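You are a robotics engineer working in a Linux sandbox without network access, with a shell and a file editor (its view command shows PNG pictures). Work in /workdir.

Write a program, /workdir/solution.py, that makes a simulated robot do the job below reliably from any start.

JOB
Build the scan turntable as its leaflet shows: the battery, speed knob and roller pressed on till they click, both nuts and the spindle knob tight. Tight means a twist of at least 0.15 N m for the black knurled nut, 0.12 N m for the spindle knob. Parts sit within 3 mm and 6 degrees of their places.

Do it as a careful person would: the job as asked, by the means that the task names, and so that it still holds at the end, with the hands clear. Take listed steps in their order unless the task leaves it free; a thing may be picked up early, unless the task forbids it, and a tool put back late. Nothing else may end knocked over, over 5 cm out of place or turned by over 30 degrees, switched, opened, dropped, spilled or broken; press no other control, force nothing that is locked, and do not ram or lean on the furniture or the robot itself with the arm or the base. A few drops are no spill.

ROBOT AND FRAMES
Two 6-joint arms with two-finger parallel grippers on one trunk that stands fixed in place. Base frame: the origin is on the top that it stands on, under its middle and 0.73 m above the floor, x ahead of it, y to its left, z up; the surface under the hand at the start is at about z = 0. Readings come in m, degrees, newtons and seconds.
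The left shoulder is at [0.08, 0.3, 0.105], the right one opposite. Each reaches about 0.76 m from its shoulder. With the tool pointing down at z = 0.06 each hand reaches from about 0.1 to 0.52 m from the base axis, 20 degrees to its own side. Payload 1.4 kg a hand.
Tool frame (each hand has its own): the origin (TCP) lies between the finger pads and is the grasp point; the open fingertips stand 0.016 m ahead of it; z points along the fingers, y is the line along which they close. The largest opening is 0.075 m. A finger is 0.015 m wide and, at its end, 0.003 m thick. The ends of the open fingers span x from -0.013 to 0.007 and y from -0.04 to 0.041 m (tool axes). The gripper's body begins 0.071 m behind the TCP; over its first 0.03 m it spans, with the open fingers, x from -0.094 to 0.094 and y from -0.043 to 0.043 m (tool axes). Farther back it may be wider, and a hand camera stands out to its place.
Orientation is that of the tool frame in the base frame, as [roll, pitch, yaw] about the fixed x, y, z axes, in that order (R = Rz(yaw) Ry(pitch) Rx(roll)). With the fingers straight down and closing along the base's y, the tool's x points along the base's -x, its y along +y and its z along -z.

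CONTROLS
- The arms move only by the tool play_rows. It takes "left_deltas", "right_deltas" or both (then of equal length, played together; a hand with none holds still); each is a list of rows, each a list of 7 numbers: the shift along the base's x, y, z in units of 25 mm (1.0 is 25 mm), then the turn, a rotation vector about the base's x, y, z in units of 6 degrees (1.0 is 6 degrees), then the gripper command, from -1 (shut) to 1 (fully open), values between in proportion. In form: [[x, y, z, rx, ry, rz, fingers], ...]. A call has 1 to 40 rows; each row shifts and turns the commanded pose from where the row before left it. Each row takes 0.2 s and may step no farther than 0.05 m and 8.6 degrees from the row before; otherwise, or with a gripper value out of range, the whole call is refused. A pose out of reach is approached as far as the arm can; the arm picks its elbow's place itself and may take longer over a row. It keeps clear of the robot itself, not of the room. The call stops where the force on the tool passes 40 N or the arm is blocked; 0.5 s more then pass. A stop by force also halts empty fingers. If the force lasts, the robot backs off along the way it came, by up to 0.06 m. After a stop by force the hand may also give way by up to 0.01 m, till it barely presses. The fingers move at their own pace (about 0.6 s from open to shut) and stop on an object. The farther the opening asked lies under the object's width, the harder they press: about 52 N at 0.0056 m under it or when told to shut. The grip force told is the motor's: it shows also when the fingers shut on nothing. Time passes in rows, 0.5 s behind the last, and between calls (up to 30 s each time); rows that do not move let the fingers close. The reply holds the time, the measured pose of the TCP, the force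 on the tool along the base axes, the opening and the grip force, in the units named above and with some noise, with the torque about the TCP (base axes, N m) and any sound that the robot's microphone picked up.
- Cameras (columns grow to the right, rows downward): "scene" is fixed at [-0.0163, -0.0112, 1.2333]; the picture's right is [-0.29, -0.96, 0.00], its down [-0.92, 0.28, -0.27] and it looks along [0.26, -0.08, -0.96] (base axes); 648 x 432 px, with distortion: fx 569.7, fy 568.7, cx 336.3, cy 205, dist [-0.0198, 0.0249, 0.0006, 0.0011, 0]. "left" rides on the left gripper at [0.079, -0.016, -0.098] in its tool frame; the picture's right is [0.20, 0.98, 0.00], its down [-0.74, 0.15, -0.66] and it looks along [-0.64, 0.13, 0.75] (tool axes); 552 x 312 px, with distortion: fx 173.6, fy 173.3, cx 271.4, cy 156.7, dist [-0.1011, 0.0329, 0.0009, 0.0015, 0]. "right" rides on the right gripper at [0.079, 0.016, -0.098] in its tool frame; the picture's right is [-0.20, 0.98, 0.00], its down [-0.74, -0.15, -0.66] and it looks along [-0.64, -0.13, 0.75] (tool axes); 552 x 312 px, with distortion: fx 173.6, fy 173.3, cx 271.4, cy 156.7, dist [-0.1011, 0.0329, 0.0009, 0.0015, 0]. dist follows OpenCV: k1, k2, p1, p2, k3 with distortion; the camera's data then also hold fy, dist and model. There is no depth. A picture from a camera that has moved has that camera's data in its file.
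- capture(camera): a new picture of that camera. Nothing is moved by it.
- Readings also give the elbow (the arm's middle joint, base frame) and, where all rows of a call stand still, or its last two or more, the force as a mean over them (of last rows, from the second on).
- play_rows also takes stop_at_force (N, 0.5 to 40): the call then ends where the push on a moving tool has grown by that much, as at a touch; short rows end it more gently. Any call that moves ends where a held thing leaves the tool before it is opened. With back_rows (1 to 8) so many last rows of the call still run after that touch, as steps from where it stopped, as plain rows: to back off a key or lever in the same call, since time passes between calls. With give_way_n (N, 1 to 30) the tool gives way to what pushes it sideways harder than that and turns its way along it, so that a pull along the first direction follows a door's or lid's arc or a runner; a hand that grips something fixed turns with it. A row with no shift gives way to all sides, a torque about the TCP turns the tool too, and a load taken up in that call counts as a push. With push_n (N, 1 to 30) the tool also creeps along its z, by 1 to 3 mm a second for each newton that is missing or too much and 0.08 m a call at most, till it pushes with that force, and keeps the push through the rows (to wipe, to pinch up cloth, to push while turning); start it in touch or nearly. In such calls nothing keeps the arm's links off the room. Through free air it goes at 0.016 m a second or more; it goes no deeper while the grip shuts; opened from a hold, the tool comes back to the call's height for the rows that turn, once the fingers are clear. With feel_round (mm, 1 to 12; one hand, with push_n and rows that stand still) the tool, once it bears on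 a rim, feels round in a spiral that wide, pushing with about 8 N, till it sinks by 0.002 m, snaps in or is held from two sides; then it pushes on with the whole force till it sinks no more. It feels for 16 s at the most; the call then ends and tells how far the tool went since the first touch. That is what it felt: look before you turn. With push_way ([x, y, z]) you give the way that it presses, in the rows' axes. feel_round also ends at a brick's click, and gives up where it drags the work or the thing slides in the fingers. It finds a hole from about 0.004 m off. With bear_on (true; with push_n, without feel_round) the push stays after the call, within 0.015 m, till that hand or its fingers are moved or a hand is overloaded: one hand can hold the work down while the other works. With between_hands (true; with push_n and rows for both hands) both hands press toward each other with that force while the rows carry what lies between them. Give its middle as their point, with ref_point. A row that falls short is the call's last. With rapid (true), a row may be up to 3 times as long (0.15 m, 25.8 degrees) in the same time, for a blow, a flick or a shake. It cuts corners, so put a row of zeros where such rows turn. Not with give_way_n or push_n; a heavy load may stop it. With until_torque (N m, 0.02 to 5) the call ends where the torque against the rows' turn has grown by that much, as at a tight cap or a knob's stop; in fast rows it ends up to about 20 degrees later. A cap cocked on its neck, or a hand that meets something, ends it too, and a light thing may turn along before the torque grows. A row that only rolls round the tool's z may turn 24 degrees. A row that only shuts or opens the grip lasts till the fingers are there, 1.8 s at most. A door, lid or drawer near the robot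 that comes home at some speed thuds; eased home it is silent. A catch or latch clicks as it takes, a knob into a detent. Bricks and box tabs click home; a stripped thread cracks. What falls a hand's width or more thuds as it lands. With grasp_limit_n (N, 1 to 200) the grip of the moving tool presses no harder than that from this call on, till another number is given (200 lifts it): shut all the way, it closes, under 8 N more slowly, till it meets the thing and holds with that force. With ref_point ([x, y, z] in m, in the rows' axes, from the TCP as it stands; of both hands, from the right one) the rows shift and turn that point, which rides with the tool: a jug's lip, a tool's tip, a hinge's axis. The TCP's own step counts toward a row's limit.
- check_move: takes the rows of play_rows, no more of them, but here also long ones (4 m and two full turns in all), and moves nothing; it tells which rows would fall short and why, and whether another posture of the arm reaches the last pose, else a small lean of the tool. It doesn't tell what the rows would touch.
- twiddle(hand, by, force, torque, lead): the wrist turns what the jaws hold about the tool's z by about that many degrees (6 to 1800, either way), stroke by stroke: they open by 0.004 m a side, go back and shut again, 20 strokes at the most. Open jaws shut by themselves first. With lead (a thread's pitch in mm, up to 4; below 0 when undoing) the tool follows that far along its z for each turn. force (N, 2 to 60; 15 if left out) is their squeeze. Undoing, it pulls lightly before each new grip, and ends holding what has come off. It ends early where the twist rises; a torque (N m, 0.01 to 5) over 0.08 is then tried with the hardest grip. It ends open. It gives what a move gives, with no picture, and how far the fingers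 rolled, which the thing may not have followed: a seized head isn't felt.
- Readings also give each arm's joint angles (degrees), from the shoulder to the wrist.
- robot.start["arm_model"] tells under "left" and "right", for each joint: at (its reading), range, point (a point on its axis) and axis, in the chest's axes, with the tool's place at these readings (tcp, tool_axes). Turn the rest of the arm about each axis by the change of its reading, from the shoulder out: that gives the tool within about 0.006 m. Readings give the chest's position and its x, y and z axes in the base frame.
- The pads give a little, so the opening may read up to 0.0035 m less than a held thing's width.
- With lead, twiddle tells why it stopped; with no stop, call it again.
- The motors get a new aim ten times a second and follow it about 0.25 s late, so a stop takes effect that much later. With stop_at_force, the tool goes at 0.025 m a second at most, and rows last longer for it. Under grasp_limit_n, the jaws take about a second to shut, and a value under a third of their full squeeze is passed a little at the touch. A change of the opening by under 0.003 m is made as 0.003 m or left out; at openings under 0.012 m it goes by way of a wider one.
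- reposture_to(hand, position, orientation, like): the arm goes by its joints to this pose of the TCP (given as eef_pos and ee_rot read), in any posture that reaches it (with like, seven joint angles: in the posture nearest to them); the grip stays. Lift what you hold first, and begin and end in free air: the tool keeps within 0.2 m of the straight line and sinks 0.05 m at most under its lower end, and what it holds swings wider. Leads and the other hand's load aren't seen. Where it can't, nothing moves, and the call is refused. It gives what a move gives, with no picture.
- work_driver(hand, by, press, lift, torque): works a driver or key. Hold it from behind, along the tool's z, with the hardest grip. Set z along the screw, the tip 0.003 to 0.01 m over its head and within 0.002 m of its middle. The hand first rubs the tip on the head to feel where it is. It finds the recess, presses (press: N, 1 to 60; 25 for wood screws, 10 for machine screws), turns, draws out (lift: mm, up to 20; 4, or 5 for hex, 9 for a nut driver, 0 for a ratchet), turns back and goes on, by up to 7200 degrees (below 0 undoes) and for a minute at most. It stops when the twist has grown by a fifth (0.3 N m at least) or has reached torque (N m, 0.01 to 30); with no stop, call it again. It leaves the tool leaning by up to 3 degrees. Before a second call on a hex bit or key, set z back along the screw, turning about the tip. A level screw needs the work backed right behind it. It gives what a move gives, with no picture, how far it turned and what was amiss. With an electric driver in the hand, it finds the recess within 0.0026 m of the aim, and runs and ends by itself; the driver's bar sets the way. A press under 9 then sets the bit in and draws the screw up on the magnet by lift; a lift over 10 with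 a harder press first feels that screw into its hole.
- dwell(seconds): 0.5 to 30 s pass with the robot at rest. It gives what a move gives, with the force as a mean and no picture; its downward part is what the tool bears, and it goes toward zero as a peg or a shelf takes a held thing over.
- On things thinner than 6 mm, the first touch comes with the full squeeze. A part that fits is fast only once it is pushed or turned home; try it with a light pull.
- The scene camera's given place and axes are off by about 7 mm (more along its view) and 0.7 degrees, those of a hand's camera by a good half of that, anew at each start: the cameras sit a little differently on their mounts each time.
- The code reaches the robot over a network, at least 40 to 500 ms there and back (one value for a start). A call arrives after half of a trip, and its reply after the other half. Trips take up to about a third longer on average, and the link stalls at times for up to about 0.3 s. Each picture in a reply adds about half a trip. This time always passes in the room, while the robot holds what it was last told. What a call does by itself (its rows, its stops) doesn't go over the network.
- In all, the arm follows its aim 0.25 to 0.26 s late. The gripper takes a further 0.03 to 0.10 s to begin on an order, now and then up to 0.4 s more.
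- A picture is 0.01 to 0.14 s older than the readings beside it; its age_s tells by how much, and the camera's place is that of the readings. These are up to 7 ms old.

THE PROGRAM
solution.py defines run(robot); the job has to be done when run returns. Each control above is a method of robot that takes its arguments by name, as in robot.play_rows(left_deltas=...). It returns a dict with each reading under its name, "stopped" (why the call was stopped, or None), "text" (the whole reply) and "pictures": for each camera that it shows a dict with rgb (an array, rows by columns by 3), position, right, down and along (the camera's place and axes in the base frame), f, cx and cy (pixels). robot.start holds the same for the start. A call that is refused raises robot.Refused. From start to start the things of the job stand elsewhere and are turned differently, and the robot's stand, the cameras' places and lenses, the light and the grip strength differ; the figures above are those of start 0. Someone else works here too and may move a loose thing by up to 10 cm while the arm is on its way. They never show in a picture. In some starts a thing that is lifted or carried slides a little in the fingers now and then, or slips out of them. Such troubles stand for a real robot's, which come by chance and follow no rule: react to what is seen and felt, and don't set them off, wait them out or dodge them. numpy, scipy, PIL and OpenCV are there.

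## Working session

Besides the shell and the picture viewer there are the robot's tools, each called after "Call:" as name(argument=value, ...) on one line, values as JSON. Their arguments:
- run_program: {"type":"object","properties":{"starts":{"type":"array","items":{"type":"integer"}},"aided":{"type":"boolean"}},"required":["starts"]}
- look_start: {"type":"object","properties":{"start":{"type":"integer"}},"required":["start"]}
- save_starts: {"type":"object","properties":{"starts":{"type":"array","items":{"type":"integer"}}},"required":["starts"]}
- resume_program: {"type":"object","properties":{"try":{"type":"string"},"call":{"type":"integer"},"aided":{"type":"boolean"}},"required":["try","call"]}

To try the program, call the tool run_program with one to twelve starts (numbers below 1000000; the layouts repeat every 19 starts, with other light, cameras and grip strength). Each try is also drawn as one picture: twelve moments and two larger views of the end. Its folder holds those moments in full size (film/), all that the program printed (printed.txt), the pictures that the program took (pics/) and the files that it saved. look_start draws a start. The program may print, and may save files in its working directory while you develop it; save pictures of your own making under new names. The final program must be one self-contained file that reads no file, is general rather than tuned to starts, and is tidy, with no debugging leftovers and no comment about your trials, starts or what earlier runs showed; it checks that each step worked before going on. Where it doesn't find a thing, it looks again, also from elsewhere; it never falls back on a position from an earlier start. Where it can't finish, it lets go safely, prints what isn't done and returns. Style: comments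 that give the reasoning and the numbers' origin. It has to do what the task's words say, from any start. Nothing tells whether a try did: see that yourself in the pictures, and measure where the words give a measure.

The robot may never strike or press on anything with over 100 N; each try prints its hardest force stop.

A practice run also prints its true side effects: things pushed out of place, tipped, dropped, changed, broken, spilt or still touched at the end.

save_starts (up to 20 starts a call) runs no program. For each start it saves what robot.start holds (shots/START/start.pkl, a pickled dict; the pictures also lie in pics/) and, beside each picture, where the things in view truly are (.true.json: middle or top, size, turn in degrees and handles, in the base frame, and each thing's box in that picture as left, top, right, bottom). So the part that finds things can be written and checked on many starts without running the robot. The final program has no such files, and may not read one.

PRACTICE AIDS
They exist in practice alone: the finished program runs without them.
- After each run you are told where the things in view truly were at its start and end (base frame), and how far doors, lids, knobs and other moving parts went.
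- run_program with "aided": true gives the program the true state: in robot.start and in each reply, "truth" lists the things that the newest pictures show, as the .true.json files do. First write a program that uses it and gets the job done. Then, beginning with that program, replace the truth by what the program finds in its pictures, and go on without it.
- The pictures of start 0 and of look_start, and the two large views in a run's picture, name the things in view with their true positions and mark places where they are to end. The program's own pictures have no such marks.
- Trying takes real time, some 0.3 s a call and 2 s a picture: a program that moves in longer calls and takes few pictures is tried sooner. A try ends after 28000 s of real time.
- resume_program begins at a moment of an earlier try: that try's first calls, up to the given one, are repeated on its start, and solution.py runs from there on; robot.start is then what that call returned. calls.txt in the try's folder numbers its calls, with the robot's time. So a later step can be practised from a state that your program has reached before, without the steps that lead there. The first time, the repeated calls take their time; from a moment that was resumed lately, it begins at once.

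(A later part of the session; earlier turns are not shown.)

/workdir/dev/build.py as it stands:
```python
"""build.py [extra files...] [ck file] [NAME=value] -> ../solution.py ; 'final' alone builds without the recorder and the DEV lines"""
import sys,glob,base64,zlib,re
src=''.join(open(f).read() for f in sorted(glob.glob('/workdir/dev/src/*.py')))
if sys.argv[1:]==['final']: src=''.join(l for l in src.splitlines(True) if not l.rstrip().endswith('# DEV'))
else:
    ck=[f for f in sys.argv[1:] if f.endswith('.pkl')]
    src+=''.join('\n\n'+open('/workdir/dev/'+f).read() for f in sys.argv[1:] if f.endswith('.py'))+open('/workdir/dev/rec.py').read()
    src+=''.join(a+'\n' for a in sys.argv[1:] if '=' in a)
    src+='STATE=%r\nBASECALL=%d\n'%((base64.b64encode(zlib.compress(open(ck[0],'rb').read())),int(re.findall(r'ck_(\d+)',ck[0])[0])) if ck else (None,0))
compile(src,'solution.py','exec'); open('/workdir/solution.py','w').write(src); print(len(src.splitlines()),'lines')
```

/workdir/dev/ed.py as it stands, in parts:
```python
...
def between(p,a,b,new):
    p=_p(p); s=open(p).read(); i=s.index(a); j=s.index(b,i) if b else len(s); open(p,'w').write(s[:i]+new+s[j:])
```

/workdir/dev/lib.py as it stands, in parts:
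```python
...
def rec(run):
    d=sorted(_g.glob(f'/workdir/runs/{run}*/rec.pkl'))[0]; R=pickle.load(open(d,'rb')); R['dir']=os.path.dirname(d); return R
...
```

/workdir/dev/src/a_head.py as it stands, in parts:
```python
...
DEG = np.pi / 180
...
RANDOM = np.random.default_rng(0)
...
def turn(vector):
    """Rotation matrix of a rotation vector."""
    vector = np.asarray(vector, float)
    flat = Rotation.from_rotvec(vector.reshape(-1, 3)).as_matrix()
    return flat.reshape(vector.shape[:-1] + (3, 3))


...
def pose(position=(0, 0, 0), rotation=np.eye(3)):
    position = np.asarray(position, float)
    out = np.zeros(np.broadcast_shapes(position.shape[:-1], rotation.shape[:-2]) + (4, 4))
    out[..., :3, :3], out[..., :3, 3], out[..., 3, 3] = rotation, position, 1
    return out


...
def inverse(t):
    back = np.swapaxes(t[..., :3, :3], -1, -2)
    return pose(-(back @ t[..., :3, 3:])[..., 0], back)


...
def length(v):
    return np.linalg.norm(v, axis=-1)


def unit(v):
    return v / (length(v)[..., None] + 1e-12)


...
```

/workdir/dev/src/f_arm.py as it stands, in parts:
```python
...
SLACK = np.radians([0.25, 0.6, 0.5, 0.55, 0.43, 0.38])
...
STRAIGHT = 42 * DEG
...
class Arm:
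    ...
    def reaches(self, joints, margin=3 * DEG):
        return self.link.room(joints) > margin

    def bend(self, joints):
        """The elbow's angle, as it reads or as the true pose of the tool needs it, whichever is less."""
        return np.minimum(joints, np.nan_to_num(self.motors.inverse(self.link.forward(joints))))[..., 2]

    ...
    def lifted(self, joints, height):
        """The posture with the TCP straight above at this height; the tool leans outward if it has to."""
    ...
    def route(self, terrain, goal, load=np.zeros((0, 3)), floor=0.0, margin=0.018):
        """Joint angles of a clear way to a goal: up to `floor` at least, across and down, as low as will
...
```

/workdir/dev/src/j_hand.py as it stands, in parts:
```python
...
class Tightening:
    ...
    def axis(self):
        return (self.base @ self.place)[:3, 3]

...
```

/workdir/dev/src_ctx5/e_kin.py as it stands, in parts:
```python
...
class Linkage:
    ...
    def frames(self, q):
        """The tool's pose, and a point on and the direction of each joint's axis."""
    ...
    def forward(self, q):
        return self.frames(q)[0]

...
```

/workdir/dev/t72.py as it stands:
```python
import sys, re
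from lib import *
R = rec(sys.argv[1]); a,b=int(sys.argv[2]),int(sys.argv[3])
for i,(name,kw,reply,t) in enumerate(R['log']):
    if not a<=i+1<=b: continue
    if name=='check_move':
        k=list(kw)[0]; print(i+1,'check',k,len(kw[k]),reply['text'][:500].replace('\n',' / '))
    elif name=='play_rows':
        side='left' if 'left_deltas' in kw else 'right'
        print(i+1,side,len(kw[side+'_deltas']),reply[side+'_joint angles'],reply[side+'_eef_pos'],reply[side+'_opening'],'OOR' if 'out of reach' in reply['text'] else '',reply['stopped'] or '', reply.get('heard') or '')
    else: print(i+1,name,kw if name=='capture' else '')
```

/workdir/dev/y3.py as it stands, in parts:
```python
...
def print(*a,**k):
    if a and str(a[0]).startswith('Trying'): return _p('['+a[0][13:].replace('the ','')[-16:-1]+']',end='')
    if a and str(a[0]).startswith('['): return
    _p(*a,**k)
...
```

```bash
cd /workdir/dev && cat > /tmp/x.py <<'E'
from ed import *
between('f_arm','    def lifted(self','    def route(','''    def lifted(self, joints, height, radius=0.0):
        """The posture with the TCP above at this height, and at least this far from the shoulder's axis.  Where
        the arm is too short for that the tool leans outward; where the wrist would bend too far it moves outward."""
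        tool = self.link.forward(joints)
        away = (tool[:3, 3] - self.link.points[0]) * [1, 1, 0]
        if tool[2, 3] >= height and length(away) >= radius:
            return joints
        leans, shifts = (axis.reshape(-1, 1) for axis in np.meshgrid(np.arange(0, 76, 3) * DEG, np.arange(0, 0.1, 0.015)))
        tops = [*tool[:2, 3], max(height, tool[2, 3])] + (shifts + max(0.0, radius - length(away))) * unit(away)
        options = self.link.inverse(pose(tops, turn(-leans * self.link.frames(joints)[2][1]) @ tool[:3, :3]))
        options = options[np.argsort((leans / (12 * DEG) + shifts / 0.015)[:, 0])]
        options = options[self.reaches(options, 2 * DEG)][:30]
        options = options[self.bend(options) > STRAIGHT - 4 * DEG] if len(options) else options
        return options[0] if len(options) else joints

''')
E
cat ed.py; cat src/a_head.py | sed -n 1,131p
```

```text
import glob
def _p(p): return '/workdir/dev/'+(p if p.endswith('.py') else 'src/'+p+'.py')
def sub(p,a,b,n=1):
    p=_p(p); s=open(p).read(); assert s.count(a)>=1,(p,a); open(p,'w').write(s.replace(a,b) if n==0 else s.replace(a,b,n))
def between(p,a,b,new):
    p=_p(p); s=open(p).read(); i=s.index(a); j=s.index(b,i) if b else len(s); open(p,'w').write(s[:i]+new+s[j:])
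"""Builds the scan turntable as its leaflet shows."""

import collections
import copy
import functools
import itertools

import cv2
import numpy as np
from scipy import ndimage
from scipy.optimize import least_squares
from scipy.spatial import ConvexHull
from scipy.spatial.transform import Rotation

MM = 0.001
DEG = np.pi / 180
UP = np.array([0.0, 0.0, 1.0])
RANDOM = np.random.default_rng(0)


class Setback(Exception):
    """Something did not go as planned; the step has to be taken up anew."""


# ---------------------------------------------------------------------------
# Poses: 4 x 4 matrices; all helpers also take stacks of them.
# ---------------------------------------------------------------------------

def turn(vector):
    """Rotation matrix of a rotation vector."""
    vector = np.asarray(vector, float)
    flat = Rotation.from_rotvec(vector.reshape(-1, 3)).as_matrix()
    return flat.reshape(vector.shape[:-1] + (3, 3))


def turn_vector(matrix):
    """Rotation vector of a rotation matrix."""
    flat = Rotation.from_matrix(matrix.reshape(-1, 3, 3)).as_rotvec()
    return flat.reshape(matrix.shape[:-1])


def about(axis, angle):
    """Rotation about the x, y or z axis (0, 1, 2)."""
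    return turn(np.asarray(angle, float)[..., None] * np.eye(3)[axis])


def pose(position=(0, 0, 0), rotation=np.eye(3)):
    position = np.asarray(position, float)
    out = np.zeros(np.broadcast_shapes(position.shape[:-1], rotation.shape[:-2]) + (4, 4))
    out[..., :3, :3], out[..., :3, 3], out[..., 3, 3] = rotation, position, 1
    return out


def standing(x, y, yaw=0.0, z=0.0):
    """Pose of an upright thing."""
    return pose(np.stack(np.broadcast_arrays(x, y, z), -1), about(2, yaw))


def inverse(t):
    back = np.swapaxes(t[..., :3, :3], -1, -2)
    return pose(-(back @ t[..., :3, 3:])[..., 0], back)


def carry(t, points):
    """Points (n x 3) taken through a pose, or through each pose of a stack."""
    return points @ np.swapaxes(t[..., :3, :3], -1, -2) + t[..., None, :3, 3]


def shifted(t, shift):
    return pose(t[..., :3, 3] + shift, t[..., :3, :3])


def raised(t, height):
    return shifted(t, np.asarray(height)[..., None] * UP)


def nudged(t, step):
    """The pose shifted by step[:3] and turned about its own origin by step[3:]."""
    return pose(t[..., :3, 3] + step[..., :3], turn(step[..., 3:]) @ t[..., :3, :3])


def gap(a, b):
    """The step that nudges pose b into pose a."""
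    spin = turn_vector(a[..., :3, :3] @ np.swapaxes(b[..., :3, :3], -1, -2))
    return np.concatenate([a[..., :3, 3] - b[..., :3, 3], spin], -1)


def yaw_of(t):
    return np.arctan2(t[..., 1, 0], t[..., 0, 0])


def levelled(t, z=0.0):
    """The upright pose at this height that is nearest to a pose."""
    return standing(*t[:2, 3], yaw_of(t), z)


def lean_of(t):
    """Angle between a pose's z axis and the vertical."""
    return np.arccos(np.clip(t[..., 2, 2], -1, 1))


def wrapped(angle, period=2 * np.pi):
    return (angle + period / 2) % period - period / 2


def length(v):
    return np.linalg.norm(v, axis=-1)


def unit(v):
    return v / (length(v)[..., None] + 1e-12)


def lever(arm):
    """Matrix that turns a step about one point into the same step about a point `arm` from it."""
    out = np.eye(6)
    out[:3, 3:] = np.cross(np.eye(3), arm).T
    return out


def spread(shift, spin, axes=np.eye(3), arm=np.zeros(3)):
    """Covariance of a step, from the standard deviations of a shift along and a turn about these
    axes; the step is taken about a point `arm` from the middle of that turn."""
    root = lever(arm) @ np.kron(np.eye(2), axes) * np.r_[np.broadcast_to(shift, 3), np.broadcast_to(spin, 3)]
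    return root @ root.T


def from_line(points, start, end):
    """Distances of points from the straight piece between two others."""
    off, run = points - start[..., None, :], (end - start)[..., None, :]
    return length(off - np.clip((off * run).sum(-1) / ((run * run).sum(-1) + 1e-12), 0, 1)[..., None] * run)
```

```bash
cd /workdir/dev && sed -i 's/options = options\[self.reaches(options, 2 \* DEG)\]\[:30\]/options = options[self.reaches(options, 2 * DEG)]/' /tmp/x.py && cat >> /tmp/x.py <<'E'
sub('f_arm','''        """Joint angles of a clear way to a goal: up to `floor` at least, across and down, as low as will
        do.  Near its ends a way may be as tight as they are.  Gives the way and how much room it lacks."""
        best = None
        for height in np.r_[floor, np.arange(max(floor, 0.03) + 0.02, 0.28, 0.03)]:
            sides = []
            for end in self.goal, goal:
                low = self.link.forward(end)[2, 3]
                sides.append([end] + [self.lifted(end, z) for z in np.arange(height, low + 0.005, -0.03)[::-1]])
''','''        """Joint angles of a clear way to a goal: up to `floor` at least, out from the shoulder, across and down, as
        low as will do.  Near its ends a way may be as tight as they are.  Gives the way and how much room it lacks."""
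        best, heights = None, np.r_[floor, np.arange(max(floor, 0.03) + 0.02, 0.28, 0.03)]
        # A hand that swings within 14 cm of the shoulder's axis may meet the arm; a retry gets another radius.
        for height, radius in itertools.product(heights, (RANDOM.uniform(0.15, 0.19), 0.0)):
            sides = []
            for end in self.goal, goal:
                low = self.link.forward(end)[2, 3]
                side = [end] + [self.lifted(end, z) for z in np.arange(height, low + 0.005, -0.03)[::-1]]
                sides.append(side + [self.lifted(side[-1], 0, radius)])
''')
sub('f_arm','''            aims.append(goal + self.bias + SLACK * self.lag)''','''            aims.append(np.clip(goal + self.bias + SLACK * self.lag, self.motors.low + 0.3 * DEG, self.motors.high - 0.3 * DEG))''')
E
PYTHONPATH=. python /tmp/x.py && ls ../runs/036_start42/*.pkl && python build.py y1.py ../runs/036_start42/ck_257.pkl TRIES=6 LAST=10
```

```text
../runs/036_start42/ck_105.pkl
../runs/036_start42/ck_129.pkl
../runs/036_start42/ck_155.pkl
../runs/036_start42/ck_182.pkl
../runs/036_start42/ck_207.pkl
../runs/036_start42/ck_233.pkl
../runs/036_start42/ck_257.pkl
../runs/036_start42/ck_54.pkl
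../runs/036_start42/ck_79.pkl
../runs/036_start42/rec.pkl
2622 lines
```

Call:
resume_program(try="036_start42", call=257, aided=true)

```text
start 42: the program ran to its end; ended at 670 s after 102 calls; force stops 0; side effects: none; picture: runs/037_start42/film.png
truly, at the start (base frame, m): turntable base middle [0.407, -0.045, 0.048], turned -90.0 degrees; speed controller middle [0.297, 0.291, 0.016], turned 103.0 degrees; can motor middle [0.305, -0.152, 0.02], turned -147.0 degrees; idler wheel middle [0.535, 0.243, 0.006], turned -38.0 degrees; drum wheel middle [0.377, 0.129, 0.011], turned 12.0 degrees; ball post middle [0.472, -0.354, 0.026], turned 89.0 degrees; ball post middle [0.13, -0.345, 0.026], turned 121.0 degrees; motor bridge middle [0.15, 0.05, 0.005], turned -70.0 degrees; scan platter middle [0.586, -0.337, 0.011], turned 91.0 degrees; marker peg middle [0.265, -0.075, 0.022], turned -26.0 degrees; marker peg middle [0.466, -0.394, 0.022], turned 132.0 degrees; marker peg middle [0.252, 0.057, 0.022], turned 55.0 degrees; battery pack middle [0.438, 0.292, 0.01], turned -19.0 degrees; speed knob middle [0.463, 0.136, 0.008], turned 121.0 degrees; drive roller middle [0.227, 0.197, 0.007], turned 142.0 degrees; black knurled nut middle [0.504, -0.118, 0.008], turned -15.0 degrees
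truly, at the end (base frame, m): turntable base middle [0.407, -0.045, 0.048], turned -90.0 degrees; speed controller middle [0.372, 0.043, 0.03], turned 90.0 degrees; can motor middle [0.407, -0.017, 0.034], turned -103.0 degrees; idler wheel middle [0.407, -0.046, 0.05], turned -68.0 degrees; drum wheel middle [0.407, -0.097, 0.055], turned 12.0 degrees; ball post middle [0.407, -0.145, 0.04], turned 134.0 degrees; ball post middle [0.449, -0.073, 0.04], turned 46.0 degrees; ball post middle [0.366, -0.073, 0.04], turned -32.0 degrees; motor bridge middle [0.15, 0.05, 0.005], turned -70.0 degrees; scan platter middle [0.586, -0.337, 0.011], turned 91.0 degrees; marker peg middle [0.265, -0.075, 0.022], turned -26.0 degrees; marker peg middle [0.466, -0.394, 0.022], turned 132.0 degrees; marker peg middle [0.252, 0.057, 0.022], turned 55.0 degrees; battery pack middle [0.445, 0.043, 0.024], turned -90.0 degrees; speed knob middle [0.372, 0.043, 0.043], turned 120.0 degrees; drive roller middle [0.407, -0.017, 0.05], turned -111.0 degrees
[29 553] route lacks 7
257 post rr p1 m86; [82 630] route lacks 7
320 post r p1 m67,62,86; wall 101 calls 102 sim 670
```

```bash
cd /workdir/dev && python t72.py 037_start42 1 102 2>&1 | cut -c1-130 | grep -v capture; python - <<'E'
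from lib import *
R=rec('037_start42')
for n in R['notes']:
    if n['tag'] in('move',): print(n['call'],n['arm'],round(n['cost'],2),n['pose'][:3,3].round(3),n['grip'][:3,2].round(2),None if n['target'] is None else n['target'][:3,3])
    if n['tag']=='inspect': print(n['call'],n['match'],n['m1'],n['count'],(n['off']*1e3).round(1))
E
```

```text
1 right 22 [-70.3, -10.1, 0.0, 74.7, 80.3, 90.0, -0.1] [0.1514, -0.556, 0.3024] 0.0286   
3 check left_deltas 33 every row is in reach
4 left 20 [5.1, 31.8, 0.0, 69.5, 43.5, 70.7, -59.3] [0.5892, 0.2329, 0.1283] 0.0546   
6 check right_deltas 33 every row is in reach
7 left 20 [-69.9, -9.8, 0.0, 74.6, 80.5, 89.9, 0.1] [0.1537, 0.5555, 0.3009] 0.0546   
8 right 19 [51.6, -20.1, 0.0, 129.1, 73.3, 92.4, 20.9] [0.134, -0.1928, 0.0909] 0.0286   
10 check right_deltas 33 every row is in reach
11 right 18 [-28.4, -15.7, 0.0, 130.1, 74.5, 101.2, -58.4] [0.1488, -0.4262, 0.0887] 0.0286   
13 check right_deltas 30 right hand would fall short: row 13, 14, 15, 16, 17, 18, 19, 20, 21, 22, 23, 24, 25, 26, 27, 28, 29, 30 (
14 check right_deltas 31 right hand would fall short: row 12, 13, 14, 15, 16, 17, 18, 19, 20, 21, 22, 23, 24, 25, 26, 27, 28, 29, 
15 check right_deltas 31 right hand would fall short: row 22, 25, 26, 29, 30 (row 22: the arm would meet the robot's body; short b
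16 check right_deltas 29 right hand would fall short: row 13, 14, 15, 16, 17, 18, 19, 20, 21, 22, 23, 24, 25, 26, 27, 28, 29 (row 
17 check right_deltas 31 right hand would fall short: row 11, 12, 13, 14, 15, 16, 17, 18, 19, 20, 21, 22, 23, 24, 25, 26, 27, 28, 
18 check right_deltas 29 right hand would fall short: row 24, 28, 29 (row 24: the arm would meet the robot's body; short by 0.005 
19 check right_deltas 30 right hand would fall short: row 29 (row 29: the arm would meet the robot's body; short by 0.013 m and 0.
20 check right_deltas 31 right hand would fall short: row 10, 11, 12, 13, 14, 15, 16, 17, 18, 19, 20, 21, 22, 23, 24, 25, 26, 27, 
21 check right_deltas 31 every row is in reach
22 right 15 [-37.0, 1.6, 0.0, 126.4, 85.5, 89.2, 6.3] [0.1351, -0.3478, 0.0891] 0.0356   
24 right 2 [-37.3, 1.9, 0.0, 127.8, 84.0, 89.4, 6.1] [0.132, -0.3468, 0.0829] 0.0356   
25 right 9 [-37.2, 6.5, 0.0, 132.4, 75.4, 89.4, 5.9] [0.1311, -0.3464, 0.0482] 0.0356   
27 right 1 [-37.3, 6.5, 0.0, 132.5, 75.2, 89.4, 5.9] [0.1308, -0.3462, 0.0477] 0.0165   
28 right 3 [-37.3, 4.6, 0.0, 130.9, 78.9, 89.5, 5.8] [0.1305, -0.3462, 0.0618] 0.0165   
30 right 23 [-15.0, 23.7, 0.0, 102.5, 57.7, 62.1, 89.3] [0.4238, -0.2765, 0.0502] 0.0165   
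32 right 3 [-14.9, 25.2, 0.0, 104.6, 54.1, 62.1, 89.4] [0.4233, -0.2761, 0.0332] 0.0165   
33 right 1 [-14.9, 25.3, 0.0, 105.1, 53.3, 61.9, 89.4] [0.4233, -0.2753, 0.031] 0.0165   
34 right 1 [-14.9, 25.3, 0.0, 105.3, 53.0, 61.6, 89.4] [0.4237, -0.2748, 0.0308] 0.0165   
35 right 1 [-14.9, 25.2, 0.0, 105.3, 53.1, 61.6, 89.4] [0.4231, -0.2747, 0.0313] 0.0165   
36 right 1 [-14.9, 25.2, 0.0, 105.3, 53.1, 61.6, 89.5] [0.4233, -0.2751, 0.0312] 0.0286   
37 right 6 [-15.1, 22.7, 0.0, 100.6, 60.7, 61.6, 89.5] [0.4241, -0.2761, 0.0655] 0.0286   
38 right 14 [-70.5, -10.2, 0.0, 74.9, 80.1, 89.9, -0.4] [0.1504, -0.5561, 0.3019] 0.0286   
40 check right_deltas 33 every row is in reach
41 right 17 [3.1, 18.0, 0.0, 93.0, 58.6, 80.0, -41.0] [0.4221, -0.2798, 0.0792] 0.0356   
43 right 1 [3.2, 18.3, 0.0, 93.4, 58.1, 80.3, -40.4] [0.4223, -0.2795, 0.0755] 0.0356   
44 right 9 [3.3, 20.0, 0.0, 99.3, 50.2, 80.0, -40.7] [0.4245, -0.2783, 0.0408] 0.0356   
45 right 7 [3.5, 19.6, 0.0, 99.5, 50.2, 80.1, -40.6] [0.423, -0.2777, 0.042] 0.0356   
47 right 8 [3.3, 19.7, 0.0, 100.0, 49.9, 80.3, -40.7] [0.4221, -0.2796, 0.0399] 0.0356   
49 right 1 [3.3, 19.8, 0.0, 100.0, 49.8, 80.3, -40.7] [0.4222, -0.2794, 0.0388] 0.0165   
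50 right 4 [3.2, 19.6, 0.0, 97.3, 53.3, 80.3, -40.7] [0.4221, -0.2798, 0.0518] 0.0165   
52 right 11 [30.5, 39.4, 0.0, 45.0, 80.4, 91.9, 0.2] [0.4472, -0.0782, 0.149] 0.0165   
54 right 8 [30.6, 35.6, 0.0, 69.0, 60.5, 91.9, -0.3] [0.4459, -0.0786, 0.0722] 0.0165   
55 right 6 [30.3, 35.5, 0.0, 68.4, 60.7, 91.7, -0.1] [0.4484, -0.0787, 0.0763] 0.0165   
57 right 4 [30.0, 35.3, 0.0, 69.4, 59.6, 91.4, -0.2] [0.4497, -0.0799, 0.0731] 0.0165   
58 right 8 [30.0, 35.2, 0.0, 73.8, 55.1, 91.4, -0.1] [0.4496, -0.0801, 0.0551] 0.0165   
59 right 4 [30.0, 34.8, 0.0, 74.7, 54.1, 91.4, -0.1] [0.4494, -0.0803, 0.0542] 0.0165   
60 right 2 [30.0, 34.7, 0.0, 74.6, 54.1, 91.4, -0.1] [0.4495, -0.0798, 0.0551] 0.0165   
61 right 1 [29.9, 34.7, 0.0, 74.7, 54.1, 91.4, -0.1] [0.4498, -0.0803, 0.055] 0.0286   
62 right 6 [29.8, 34.8, 0.0, 66.5, 62.3, 91.3, 0.1] [0.4506, -0.0802, 0.0897] 0.0286   
64 right 20 [-70.0, -10.1, 0.0, 75.3, 79.7, 90.1, 0.7] [0.1536, -0.5564, 0.3002] 0.0286   
66 check right_deltas 30 right hand would fall short: row 21 (row 21: the arm would meet the robot's body; short by 0.014 m and 0.
67 check right_deltas 30 right hand would fall short: row 17, 20, 21, 22, 25, 29 (row 17: the arm would meet the robot's body; sho
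68 check right_deltas 30 right hand would fall short: row 21, 25, 26, 28, 29, 30 (row 21: the arm would meet the robot's body; sho
69 check right_deltas 30 right hand would fall short: row 21 (row 21: the arm would meet the robot's body; short by 0.012 m and 0.
70 check right_deltas 30 right hand would fall short: row 17, 21, 22 (row 17: the arm would meet the robot's body; short by 0.007 
71 check right_deltas 30 right hand would fall short: row 17, 20, 21, 25, 29 (row 17: the arm would meet the robot's body; short b
72 check right_deltas 30 right hand would fall short: row 25, 29 (row 25: the arm would meet the robot's body; short by 0.004 m an
73 check right_deltas 30 right hand would fall short: row 17, 20, 21, 22, 24, 25, 26, 28, 29 (row 17: the arm would meet the robot
74 check right_deltas 30 every row is in reach
75 right 17 [-8.3, 0.7, 0.0, 126.9, 86.0, 89.4, 5.1] [0.1447, -0.3066, 0.091] 0.0356   
77 right 2 [-8.7, 1.6, 0.0, 127.9, 84.4, 89.7, 4.7] [0.1441, -0.3081, 0.0842] 0.0356   
78 right 9 [-8.7, 5.8, 0.0, 132.8, 75.3, 89.9, 4.6] [0.1433, -0.3087, 0.0486] 0.0356   
80 right 1 [-8.7, 5.9, 0.0, 132.9, 75.1, 89.8, 4.3] [0.1426, -0.3086, 0.0479] 0.0165   
81 right 4 [-8.7, 3.9, 0.0, 131.4, 78.8, 89.9, 4.3] [0.1418, -0.3089, 0.0619] 0.0165   
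83 right 35 [54.9, 17.5, 0.0, 88.9, 72.8, 121.9, -97.1] [0.3689, -0.0776, 0.153] 0.0165   
85 right 7 [55.1, 20.7, 0.0, 101.1, 57.2, 121.9, -96.7] [0.3693, -0.075, 0.0822] 0.0165   
86 right 7 [54.8, 20.9, 0.0, 101.0, 57.1, 122.0, -97.5] [0.3714, -0.0752, 0.0813] 0.0165   
88 right 4 [54.8, 21.8, 0.0, 101.0, 56.4, 122.2, -97.3] [0.3726, -0.0745, 0.0758] 0.0165   
89 right 8 [54.8, 22.9, 0.0, 103.5, 53.1, 122.1, -97.1] [0.3717, -0.0756, 0.06] 0.0165   
90 right 4 [55.1, 23.0, 0.0, 104.2, 52.1, 123.0, -97.0] [0.3716, -0.0755, 0.0582] 0.0165   
91 right 2 [55.1, 22.9, 0.0, 104.2, 52.1, 123.0, -97.1] [0.3715, -0.0756, 0.059] 0.0165   
92 right 1 [55.1, 22.9, 0.0, 104.2, 52.1, 123.0, -97.1] [0.3715, -0.0757, 0.0589] 0.0286   
93 right 6 [55.2, 20.6, 0.0, 99.4, 59.8, 123.3, -97.2] [0.3712, -0.0764, 0.0928] 0.0286   
95 check right_deltas 33 every row is in reach
96 right 32 [24.8, -6.2, 0.0, 112.5, 55.1, 86.0, 102.7] [0.3351, -0.1126, 0.1348] 0.0286   
98 check right_deltas 33 every row is in reach
99 right 19 [43.9, -4.0, 0.0, 108.3, 44.6, 103.5, -14.4] [0.3375, -0.1014, 0.1444] 0.0286   
101 right 17 [-69.8, -10.8, 0.0, 75.7, 79.5, 90.4, 0.5] [0.153, -0.5547, 0.3015] 0.0286   
21 right 9.01 [ 0.13 -0.35  0.  ] [-0.35  0.35 -0.87] [ 0.43 -0.28  0.  ]
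40 right 1.8 [ 0.42 -0.28  0.  ] [-0.08  0.3  -0.95] None
63 0.8579558525481363 0.918918918918919 71 [  1.9   0.1   0.2   4.4 -21.9  -1.7]
74 right 5.79 [ 0.14 -0.3   0.  ] [-0.48  0.13 -0.87] None
94 0.6730769230769231 0.9117647058823529 104 [  2.1  -1.8  -1.2  16.2 -11.3   0.2]
97 0.6197076936000349 0.7992513734198825 104 [  -3.1    2.7    8.3  -71.8 -226.2   -1.6]
100 0.8612675657524985 0.8147859377865712 93 [-8.3 -5.1  5.7 -6.8 77.9 -0.3]
```

```bash
cd /workdir/dev && cat > t100.py <<'E'
"""compact story of notes between two calls"""
import sys
from lib import *
R=rec(sys.argv[1]); a,b=int(sys.argv[2]),int(sys.argv[3]); skip=sys.argv[4:]
f=lambda v:np.round(np.asarray(v)*1e3,1).tolist()
lean=lambda T:round(float(np.degrees(np.arccos(np.clip(T[2,2],-1,1)))))
for n in R['notes']:
    if not a<=n['call']<=b or n['tag'] in skip: continue
    t=n['tag']; c=n['call']
    if t=='move': print(c,'MOVE',n['kind'],n['arm'],round(n['cost'],2),f(n['pose'][:3,3]),'lean',lean(n['pose']),'toolz',n['grip'][:3,2].round(2),None if n['target'] is None else f(n['target'][:3,3]))
    elif t=='inspect': print(c,t,'%.2f %.2f'%(n['match'],n['m1']),n['count'],f(n['off']))
    elif t=='peck': print(c,t,f(n['spot']),f(n['at']),'h',f(n['h']),'up',f(n['up']),'F',n['F'])
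    elif t in('sink','rock','press'): print(c,t,f(n['at']),'h',f(n['h']),'up',f(n['up']),'F',n['F'],n.get('snap',''))
    elif t=='setback': print(c,'SETBACK',n['text'])
    elif t=='ident': print(c,t,n['was'],'->',n['kind'],'%.2f %.2f'%(n['score'],n['match']),f(n['pose'][:3,3]))
    elif t in('ident2','low'): print(c,t,n['kind'],'%.2f'%n['match'],f(n['pose'][:3,3]),f(n['guess'][:3,3]),lean(n['pose']))
    elif t=='held': print(c,t,'%.2f %.2f'%(n['m0'],n['match']),f(n['pose'][:3,3]-n['guess'][:3,3]),f(n['slid'][:3,3]-n['guess'][:3,3]),'w',f(n['w']))
    elif t=='found': print(c,t,n['kind'],'%.2f %.2f'%(n['gain'],n['quality']),f(n['pose'][:3,3]),lean(n['pose']))
    elif t=='base': print(c,t,'%.2f'%n['match'],n['count'],f(n['pose'][:3,3]))
    elif t=='peer': print(c,t,f(n['lead']))
    elif t=='stroke': print(c,t,n['stop'] and n['stop'][:60],'T',n['T'],round(np.degrees(n['reached'])),f(n['at']),f(n['w']))
    elif t=='land': print(c,t,f(n['miss']),round(np.degrees(n['bend'])))
E
python t100.py 036_start14 122 415 land base | cut -c1-170 | head -120
```

```text
125 MOVE motor right 1.32 [255.8, 63.5, 0.0] lean 0 toolz [ 0.15  0.27 -0.95] None
127 ident motor -> motor 1.65 0.64 [254.5, 65.0, -0.9]
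127 ident ball post -> ball post 1.69 0.82 [285.5, -49.5, 1.2]
130 low motor 0.84 [256.1, 64.3, 0.2] [254.5, 65.0, -0.9] 0
133 held 0.93 0.93 [0.5, 0.2, 0.2] [0.5, 0.2, 0.2] w 24.6
138 held 0.86 0.86 [-0.2, -0.2, 0.2] [-0.2, -0.2, 0.2] w 24.6
139 peck [0.0, 0.0] [0.9, 0.2, 33.5] h 33.6 up 2.0 F [1.  1.1 0.7]
140 peck [0.2, -0.1] [1.1, -0.2, 16.3] h 16.3 up 3.7 F [0.7 0.6 3.6]
141 sink [1.1, -0.2, 15.9] h 16.0 up 16.4 F [0.8 1.3 9.3] 
142 sink [1.1, 1.4, 16.4] h 16.4 up 14.7 F [1.9 0.7 5.4] 
143 sink [1.1, 1.3, 16.6] h 16.6 up 14.4 F [2.8 1.8 5.7] 
144 sink [1.0, 1.5, 16.4] h 16.4 up 14.0 F [1.1 0.6 5.3] 
148 inspect 0.50 0.67 151 [-4.0, -7.8, -6.1, -12.5, -4.5, 0.3]
151 inspect 0.40 0.50 194 [-4.9, 0.2, -9.8, 3.0, -32.8, 0.0]
154 inspect 0.40 0.53 197 [7.7, 10.7, -4.8, -53.6, -61.0, 1.8]
154 SETBACK the motor does not sit in its place
172 ident ball post -> ball post 1.78 0.86 [332.0, -409.1, -0.3]
178 ident platter -> platter 1.76 0.84 [550.9, -367.1, 0.6]
184 ident drum -> drum 1.88 0.83 [185.1, -25.6, 0.9]
184 ident ball post -> ball post 1.91 0.94 [284.4, -50.2, 0.2]
188 ident nut -> nut 1.98 0.97 [511.3, 82.2, -0.3]
188 ident speed knob -> speed knob 1.85 0.91 [414.7, 147.8, -0.7]
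192 ident marker peg -> marker peg 1.95 0.92 [515.4, -112.8, 0.1]
195 ident platter -> platter 1.77 0.81 [550.1, -370.0, 0.8]
198 ident nut -> nut 1.96 0.96 [428.1, -204.7, -0.8]
201 ident nut -> nut 2.01 0.97 [510.9, 87.2, -0.7]
201 ident marker peg -> marker peg 1.96 0.94 [515.3, -112.4, 0.1]
201 ident ball post -> ball post 1.97 1.00 [517.3, -11.7, -0.4]
204 ident marker peg -> marker peg 1.82 0.91 [136.8, -173.8, 0.4]
204 ident spindle knob -> spindle knob 1.98 1.00 [203.3, -205.7, 0.2]
208 ident roller -> roller 1.51 0.72 [240.5, 451.7, -0.3]
208 ident roller -> roller 1.19 0.52 [243.9, 518.4, -0.3]
208 ident ball post -> nut 1.40 0.70 [310.9, 497.5, -0.4]
208 ident nut -> ball post 1.66 0.80 [293.0, 420.6, 0.1]
208 ident motor -> roller 1.07 0.54 [244.2, 518.4, -0.1]
211 ident spindle knob -> spindle knob 1.01 0.41 [477.9, 410.0, 0.2]
214 ident spindle knob -> spindle knob 0.56 0.23 [623.8, 421.7, -0.1]
219 ident drum -> drum 1.83 0.80 [186.9, -25.3, -0.2]
234 ident roller -> roller 2.07 1.00 [272.9, 159.8, 0.2]
237 ident roller -> roller 2.08 1.00 [273.5, 163.7, -0.2]
240 ident roller -> roller 1.93 0.90 [273.6, 160.7, 0.3]
240 ident speed knob -> speed knob 2.04 0.99 [415.5, 150.3, -0.9]
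243 ident bridge -> bridge 1.98 0.98 [385.5, 246.1, -1.3]
246 ident nut -> nut 1.38 0.54 [309.8, 498.2, 0.2]
246 ident spindle knob -> spindle knob 1.02 0.61 [483.9, 418.9, 0.4]
246 ident speed knob -> speed knob 1.40 0.69 [392.5, 432.6, 0.1]
246 ident ball post -> ball post 1.38 0.69 [301.1, 435.9, -0.6]
249 ident idler -> idler 1.67 0.78 [605.6, 216.1, -1.0]
253 peer [555.1, -323.1, -0.0]
256 peer [555.1, -323.1, -0.0]
260 peer [555.1, -323.1, -0.0]
260 found motor 0.01 0.26 [525.1, -340.9, 20.2] 3
263 peer [511.0, -383.4, -0.0]
266 peer [511.0, -383.4, -0.0]
269 peer [511.0, -383.4, -0.0]
269 found motor -0.01 0.29 [527.5, -414.3, 4.4] 3
272 peer [593.7, -389.6, -0.0]
275 peer [593.7, -389.6, -0.0]
278 peer [593.7, -389.6, -0.0]
278 found motor -0.28 0.32 [568.2, -405.9, 29.0] 89
281 peer [410.2, -14.5, 25.0]
284 peer [410.2, -14.5, 25.0]
287 peer [410.2, -14.5, 25.0]
287 found motor 0.25 0.78 [405.9, -22.0, 25.5] 46
329 MOVE motor right 8.89 [405.9, -22.0, 25.5] lean 46 toolz [-0.97  0.   -0.24] [215.0, -159.0, 13.2]
331 ident ball post -> ball post 1.50 0.89 [518.2, -14.1, -0.6]
335 low motor 0.81 [407.4, -23.0, 23.8] [405.9, -22.0, 25.5] 46
338 held 0.76 0.77 [0.3, 1.0, 0.7] [0.3, 0.7, 0.9] w 24.6
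340 held 0.83 0.86 [0.3, 0.1, -0.2] [0.4, 0.4, -0.9] w 24.2
351 peer [215.0, -140.0, 0.0]
354 peer [215.0, -140.0, 0.0]
357 peer [215.0, -140.0, 0.0]
357 found motor 0.15 0.77 [213.0, -156.8, 12.8] 89
365 MOVE motor right 5.86 [213.0, -156.8, 12.8] lean 89 toolz [-0.87  0.   -0.5 ] [245.1, 70.0, 3.4]
367 ident marker peg -> marker peg 1.54 0.93 [134.9, -175.8, 0.6]
367 ident spindle knob -> spindle knob 1.87 1.00 [203.1, -207.0, 1.0]
367 ident2 motor 0.82 [213.0, -158.2, 12.0] [213.0, -156.8, 12.8] 87
370 low motor 0.82 [213.9, -158.2, 10.7] [213.0, -158.2, 12.0] 86
373 held 0.77 0.80 [0.8, 0.2, 0.3] [0.7, 0.1, 1.8] w 24.2
375 held 0.92 0.92 [0.2, -0.1, -0.1] [0.2, -0.1, -0.1] w 24.2
386 peer [250.0, 70.0, 0.0]
389 peer [250.0, 70.0, 0.0]
392 peer [250.0, 70.0, 0.0]
392 found motor 0.36 0.75 [241.1, 71.7, 1.0] 1
395 MOVE motor left 2.25 [241.1, 71.7, 1.0] lean 1 toolz [-0.31  0.   -0.95] None
397 ident drum -> drum 1.88 0.89 [188.0, -24.9, -0.5]
397 ident roller -> roller 2.00 1.00 [273.7, 160.2, -0.3]
397 ident motor -> motor 1.76 0.75 [240.3, 70.5, -0.7]
400 low motor 0.90 [240.3, 70.2, -0.6] [240.3, 70.5, -0.7] 0
403 held 0.95 0.95 [0.3, -0.2, 0.0] [0.3, -0.2, 0.0] w 24.6
408 held 0.91 0.91 [-0.2, 0.5, 0.5] [-0.2, 0.5, 0.5] w 24.6
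409 peck [0.0, 0.0] [-0.1, 0.2, 28.0] h 28.1 up -3.5 F [ 1.7 -0.8  0.8]
410 peck [-0.0, -0.0] [-1.2, -0.3, 14.0] h 14.0 up 2.6 F [ 2.1 -1.2  0.2]
411 sink [-1.3, -0.2, 12.4] h 12.4 up 12.0 F [0.9 0.2 8.1] 
415 inspect 0.83 0.89 192 [0.4, -2.8, -2.5, 80.3, 9.3, -0.6]
```

```bash
cd /workdir/dev && cat src/c_kit.py; cat sv.py; python t72.py 036_start14 136 150
```

```text
# ---------------------------------------------------------------------------
# The kit.  Sizes were measured by fitting these shapes to close pictures from all sides.
# ---------------------------------------------------------------------------

def thirds(radius, middle=0.0):
    return [(middle + radius * np.cos(a), radius * np.sin(a)) for a in np.radians([0, 120, 240])]


# Places on the base plate, whose x runs from the battery's end to the turntable's (mm).
FRAME, PINS, MOTOR_RING, AXLE, SPINDLE = (-88.6, 38), (-88.8, -34.5), (-29.6, 0), (1.2, 0), (52, 0)
STUDS = [(-29.6, -43.1), (-29.6, 43.1)]
POST_RINGS = thirds(48.2, SPINDLE[0])
PLATE = 13.5


def stepped_pin(at, *steps):
    """A pin on the plate, from the radius and the top of each of its steps."""
    lows = [PLATE] + [top for _, top in steps]
    return [Cylinder(radius, low, top, 'metal', at=at) for (radius, top), low in zip(steps, lows)]


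BASE = Shape(
    [Box((250, 140), 2.7, PLATE, 'dark', sign=1), Cylinder(17.3, PLATE, 25.2, 'metal', at=MOTOR_RING, sign=-1)]
    + [Cylinder(2.2, PLATE, 21, 'yellow', at=(PINS[0] + x, PINS[1]), sign=-1) for x in (-14, 14)]
    + [Cylinder(13.3, PLATE, 25.1, 'metal', at=at, sign=-1) for at in POST_RINGS]
    + [solid for at in STUDS for solid in stepped_pin(at, (6.4, 58), (2.7, 76.8))]
    + stepped_pin(AXLE, (6.7, 43.4), (3.9, 61.3)) + stepped_pin(SPINDLE, (9.1, 43.6), (5, 87.6), (2.4, 97.2)),
    rings=[(*MOTOR_RING, 14.1, 25.2, 1)] + [(*at, 9.3, 25.1, 1) for at in POST_RINGS],
    frames=[(*FRAME, 61.2, 39.5, 18.7, -1), (*FRAME, 53.4, 31.9, 18.7, 1)], pitch=3)


class Kind(Shape):
    """A kind of part.  It is gripped `level` above its foot, across one of its `widths` (along
    its y and, if there are two, along its x), or anyhow if the grip is `round`.  Turned by
    `period` degrees it is the same.  Some have much the same outline upside down (`flip`), and only a bore,
    a print or a ball on the `marked` end (-1 for the foot, 1 for the top) tells the difference."""

    def __init__(self, name, solids, level, widths, round=True, period=15, marked=0, **marks):
        super().__init__(solids, **marks)
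        self.marked, self.ends = marked, {-1: self.pieces[0][:, 2].min(), 1: self.pieces[0][:, 2].max()}
        self.flip = pose(sum(self.ends.values()) * UP, about(1, np.pi))
        self.name, self.level, self.period = name, level * MM, period
        self.grips = {yaw: widths[0] * MM for yaw in range(0, 360, 15)} if round else {
            yaw + half: width * MM for yaw, width in zip((0, 90), widths) for half in (0, 180) if width}
        # The turns in which it is looked for; a long thing takes finer ones.
        self.upright = standing(0, 0, np.arange(0, period, 15 if self.radius > 0.04 else 30) * DEG)
        # The lines about which it may tip over, and the postures in which it stays; a flat part doesn't stay on edge.
        self.sides = range(0, period, 30 if round else 90)
        lying = [min((self.resting(yaw, lean) for lean in range(84, 97)), key=lambda rest: carry(rest, self.middle[None])[0, 2])
                 for yaw in self.sides]
        self.rests = [np.eye(4)] + lying * bool(self.height > 0.6 * np.ptp(self.hull[:, :2], axis=0).min())
        # The leans from which it safely falls back on its foot.
        topples = np.arctan2(np.ptp(self.pieces[0][:, :2], axis=0).min(), self.height) / DEG
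        self.tips = [lean for lean in range(-30, 31, 15) if abs(lean) <= max(0, topples - 18)]

    def resting(self, yaw, lean):
        """The part on the table, tipped by `lean` about the line along which grips of this yaw close."""
        rotation = about(1, lean * DEG) @ about(2, -yaw * DEG)
        return pose(-(rotation @ self.middle) * [1, 1, 0] - (self.hull @ rotation[2]).min() * UP, rotation)


CONTROLLER = Kind('speed controller', [Box((45.7, 35.6), 0.6, 17.5, 'blue'), Cylinder(5.7, 17.5, 20.4, 'metal'),
                                       Cylinder(2.8, 20.4, 30.3, 'metal')], 12.5, (36, 46), round=False, period=180)
BATTERY = Kind('battery', [Box((51.4, 29.4), 0.8, 19, 'green')], 15.5, (30, 52), round=False, period=180, marked=1,
               patches=[Box((42, 15), 19, 19, 'print')])
MOTOR = Kind('motor', [Cylinder(13.1, 0, 12.1, 'mirror'), Cylinder(13.2, 12.1, 23.3, 'copper'),
                       Cylinder(13.2, 23.3, 26.5, 'metal'), Cylinder(1.9, 26.5, 37.9, 'metal')], 24, (26,))
SPEED_KNOB = Kind('speed knob', [Cylinder(9.8, 0.5, 14.5, 'white')], 9, (20,), marked=-1)
ROLLER = Kind('roller', [Cylinder(7.9, 0.4, 11.8, 'orange')], 9, (16,), marked=-1)
IDLER = Kind('idler', [Cylinder(22.2, 0.8, 11.8, 'black')], 9, (44,),
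             rings=[(0, 0, 17.3, 11.8, -1), (0, 0, 5, 11.8, 1)], patches=[Cylinder(17.3, 11.8, 11.8, 'yellow')])
DRUM = Kind('drum', [Cylinder(28.2, 1, 12.1, 'white'), Cylinder(16.1, 12.1, 22.1, 'white')], 20.5, (32,),
            rings=[(0, 0, 5.6, 22.1, 1)])
POST = Kind('ball post', [Cylinder(8.85, 0.3, 44.1, 'dark'), Ball(5.45, 46.9, 'chrome')], 33, (18,), marked=1)
BRIDGE = Kind('bridge', [Box((25.8, 110.3), 0, 10.1, 'red')], 8.5, (0, 26), round=False, period=180,
              rings=[(0, y, 4.1, 10.1, 1) for _, y in STUDS])
NUT = Kind('nut', [Cylinder(7, 0, 4, 'black'), Cylinder(10.9, 4, 15.8, 'black')], 12, (22,), rings=[(0, 0, 3.1, 15.8, 1)])
BOSSES = thirds(48)
PLATTER = Kind('platter', [Cylinder(64, 0.5, 6, 'grey'), Cylinder(15, 6, 22, 'grey')]
               + [Cylinder(7.8, 6, 15.3, 'grey', at=at) for at in BOSSES], 17.5, (30,), period=120,
               rings=[(0, 0, 5.6, 22, 1)] + [(*at, 4.3, 15.3, 1) for at in BOSSES])
SPINDLE_KNOB = Kind('spindle knob', [Cylinder(16.7, 0.5, 14, 'mirror'), Cylinder(16.5, 14, 15, 'metal')], 9, (33,), marked=-1)
PEG = Kind('marker peg', [Cylinder(3.8, 0.2, 9, 'blue'), Cylinder(6.25, 9, 31, 'blue'), Ball(7.75, 36.1, 'white')], 27, (15,))


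class Step:
    """A part and its place, `at` (mm) on the base or on the part that is its `host`.  Heights are
    of the part's foot above the table: it meets nothing above `top`, is reckoned at `rim` when it
    bears on the pin or the hole's mouth, goes in from up to `play` off, and ends at `seat`.  Some
    go in by only a short `lead` before they have to be pressed or screwed."""

    def __init__(self, kind, at, top, rim, seat, play, finish=None, host=None, lead=0):
        self.kind, self.at, self.finish, self.host = kind, np.array(at) * MM, finish, host
        self.top, self.rim, self.seat, self.play, self.lead = np.array([top, rim, seat, play, lead]) * MM


# The leaflet's steps, in its order.
STEPS = [Step(CONTROLLER, PINS, 22, 21.2, 14, 0.9),
         Step(BATTERY, FRAME, 20.5, 18.6, 14, 1.3, 'click', lead=3),
         Step(MOTOR, MOTOR_RING, 26.5, 25.2, 14, 1.5),
         Step(SPEED_KNOB, (0, 0), 45, 44, 35, 0.9, 'click', CONTROLLER),
         Step(ROLLER, (0, 0), 53.5, 53.0, 44, 0.9, 'click', MOTOR),
         Step(IDLER, AXLE, 61.5, 60.4, 44, 1.1),
         Step(DRUM, SPINDLE, 97, 87, 44, 1.3),
         *[Step(POST, at, 26.5, 25.1, 14, 1.2) for at in POST_RINGS],
         Step(BRIDGE, MOTOR_RING, 77, 75.8, 58, 1.5),
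         *[Step(NUT, at, 77, 76.3, 68, 1.5, 'screw', lead=2.8) for at in STUDS],
         Step(PLATTER, SPINDLE, 97, 87, 66, 1.3),
         Step(SPINDLE_KNOB, SPINDLE, 97, 96.7, 89.5, 1.5, 'screw', lead=2),
         *[Step(PEG, at, 82.5, 81.2, 72, 1.0, host=PLATTER) for at in BOSSES]]
KINDS = list(dict.fromkeys(step.kind for step in STEPS))
"""sv.py RUN call call ... : the pictures of these calls with their fits drawn in -> v/a.png"""
from lib import *
KIND={k.name:k for k in (s.kind for s in STEPS)}; KIND['base']=BASE
def tile(R,c,half=62,sc=3,draw=True):
    v=View(pic_of(R,c)); N=[n for n in R['notes'] if n['call']==c and 'cam' in n]; items=[]
    if not N: return cv2.resize(gam(v.rgb.astype(np.uint8))[::-1,::-1],(2*half*sc,half*sc))
    v.pose=N[0]['cam']
    for p in hand_pieces(N[0]['w']): v.blank(carry(N[0]['tool'],p),1)
    for n in N:
        if n['tag']!='base': items.insert(0,(KIND[n['kind']],n['pose']))
        else: items.append((Assembly(Thing(KIND[k],p) for k,p in n['fitted']),n['pose']))
    im=overlay(v,items,sc,None,flip=False) if draw else cv2.resize(gam(v.rgb.astype(np.uint8)),None,fx=sc,fy=sc,interpolation=cv2.INTER_CUBIC)
    u=(v.project(items[0][1][None,:3,3]+UP*.008)[0]*sc).astype(int); h=half*sc
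    im=cv2.copyMakeBorder(im,h,h,h,h,0); return im[max(u[1],0):u[1]+2*h,max(u[0],0):u[0]+2*h][::-1,::-1]
if __name__=='__main__':
    R=rec(sys.argv[1]); C=sys.argv[2:]
    mont([tile(R,abs(int(c)),draw=int(c)>0) for c in C],4,labels=C)
136 right 6 [39.1, 35.4, 0.0, 70.5, 62.0, 77.4, -54.0] [0.4087, -0.0145, 0.0665] 0.0246   
137 right 6 [39.0, 34.6, 0.0, 70.6, 61.7, 77.3, -53.7] [0.4094, -0.0141, 0.072] 0.0246   
138 capture {'camera': 'right'}
139 right 5 [39.0, 34.6, 0.0, 71.2, 60.9, 77.2, -53.9] [0.4106, -0.0133, 0.0702] 0.0246   
140 right 8 [38.8, 34.6, 0.0, 75.0, 56.7, 77.0, -53.8] [0.411, -0.0135, 0.0529] 0.0242   
141 right 3 [38.8, 34.4, 0.0, 75.6, 56.2, 76.9, -53.8] [0.4109, -0.0137, 0.0526] 0.0242   
142 right 19 [39.0, 34.2, 0.0, 75.8, 56.0, 76.9, -53.4] [0.41, -0.0124, 0.0531] 0.0242   
143 right 19 [39.1, 34.1, 0.0, 75.9, 55.9, 77.0, -53.5] [0.41, -0.0124, 0.0533] 0.0242   
144 right 19 [39.0, 34.3, 0.0, 75.6, 56.1, 76.9, -53.4] [0.41, -0.0123, 0.0531] 0.0242   
145 right 1 [39.0, 34.1, 0.0, 75.8, 56.0, 76.8, -53.4] [0.4098, -0.0125, 0.0537] 0.0242   
146 right 1 [39.0, 34.1, 0.0, 75.8, 56.0, 76.8, -53.4] [0.4097, -0.0123, 0.0536] 0.0371   
147 right 6 [39.0, 33.5, 0.0, 69.9, 62.4, 76.8, -53.4] [0.4093, -0.0129, 0.0835] 0.0371   
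148 capture {'camera': 'right'}
149 check right_deltas 33 every row is in reach
150 right 8 [46.2, 15.1, 0.0, 94.6, 35.6, 103.4, -16.4] [0.3999, -0.0195, 0.1187] 0.0371   
```

```bash
cd /workdir/dev && python sv.py 036_start14 138 -138 -148 148 -151 -154 -281 -287 -408 -415
```

```text
Traceback (most recent call last):
  File "/workdir/dev/sv.py", line 17, in <module>
    mont([tile(R,abs(int(c)),draw=int(c)>0) for c in C],4,labels=C)
          ~~~~^^^^^^^^^^^^^^^^^^^^^^^^^^^^^
  File "/workdir/dev/sv.py", line 10, in tile
    if n['tag']!='base': items.insert(0,(KIND[n['kind']],n['pose']))
                                                         ~^^^^^^^^
KeyError: 'pose'
```

View /workdir/v/a.png

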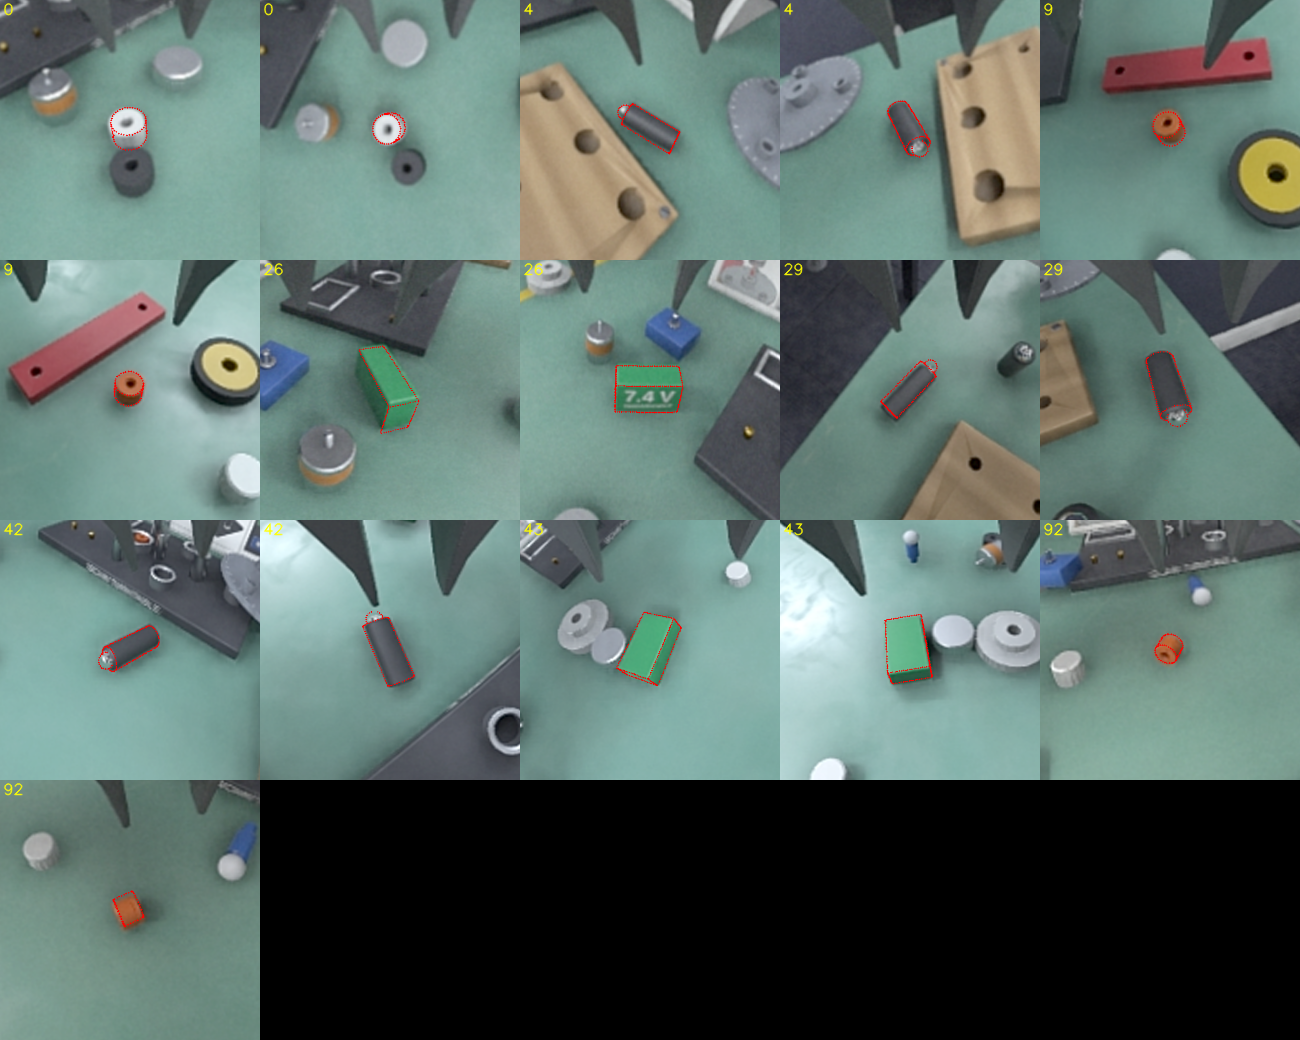

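```bash
cd /workdir/dev && sed -i "s/if n\['call'\]==c and 'cam' in n\]/if n['call']==c and 'cam' in n and 'pose' in n]/" sv.py && python sv.py 036_start14 -133 138 -138 -148 148 -151 -408 -415
```

```text
(no output)
```

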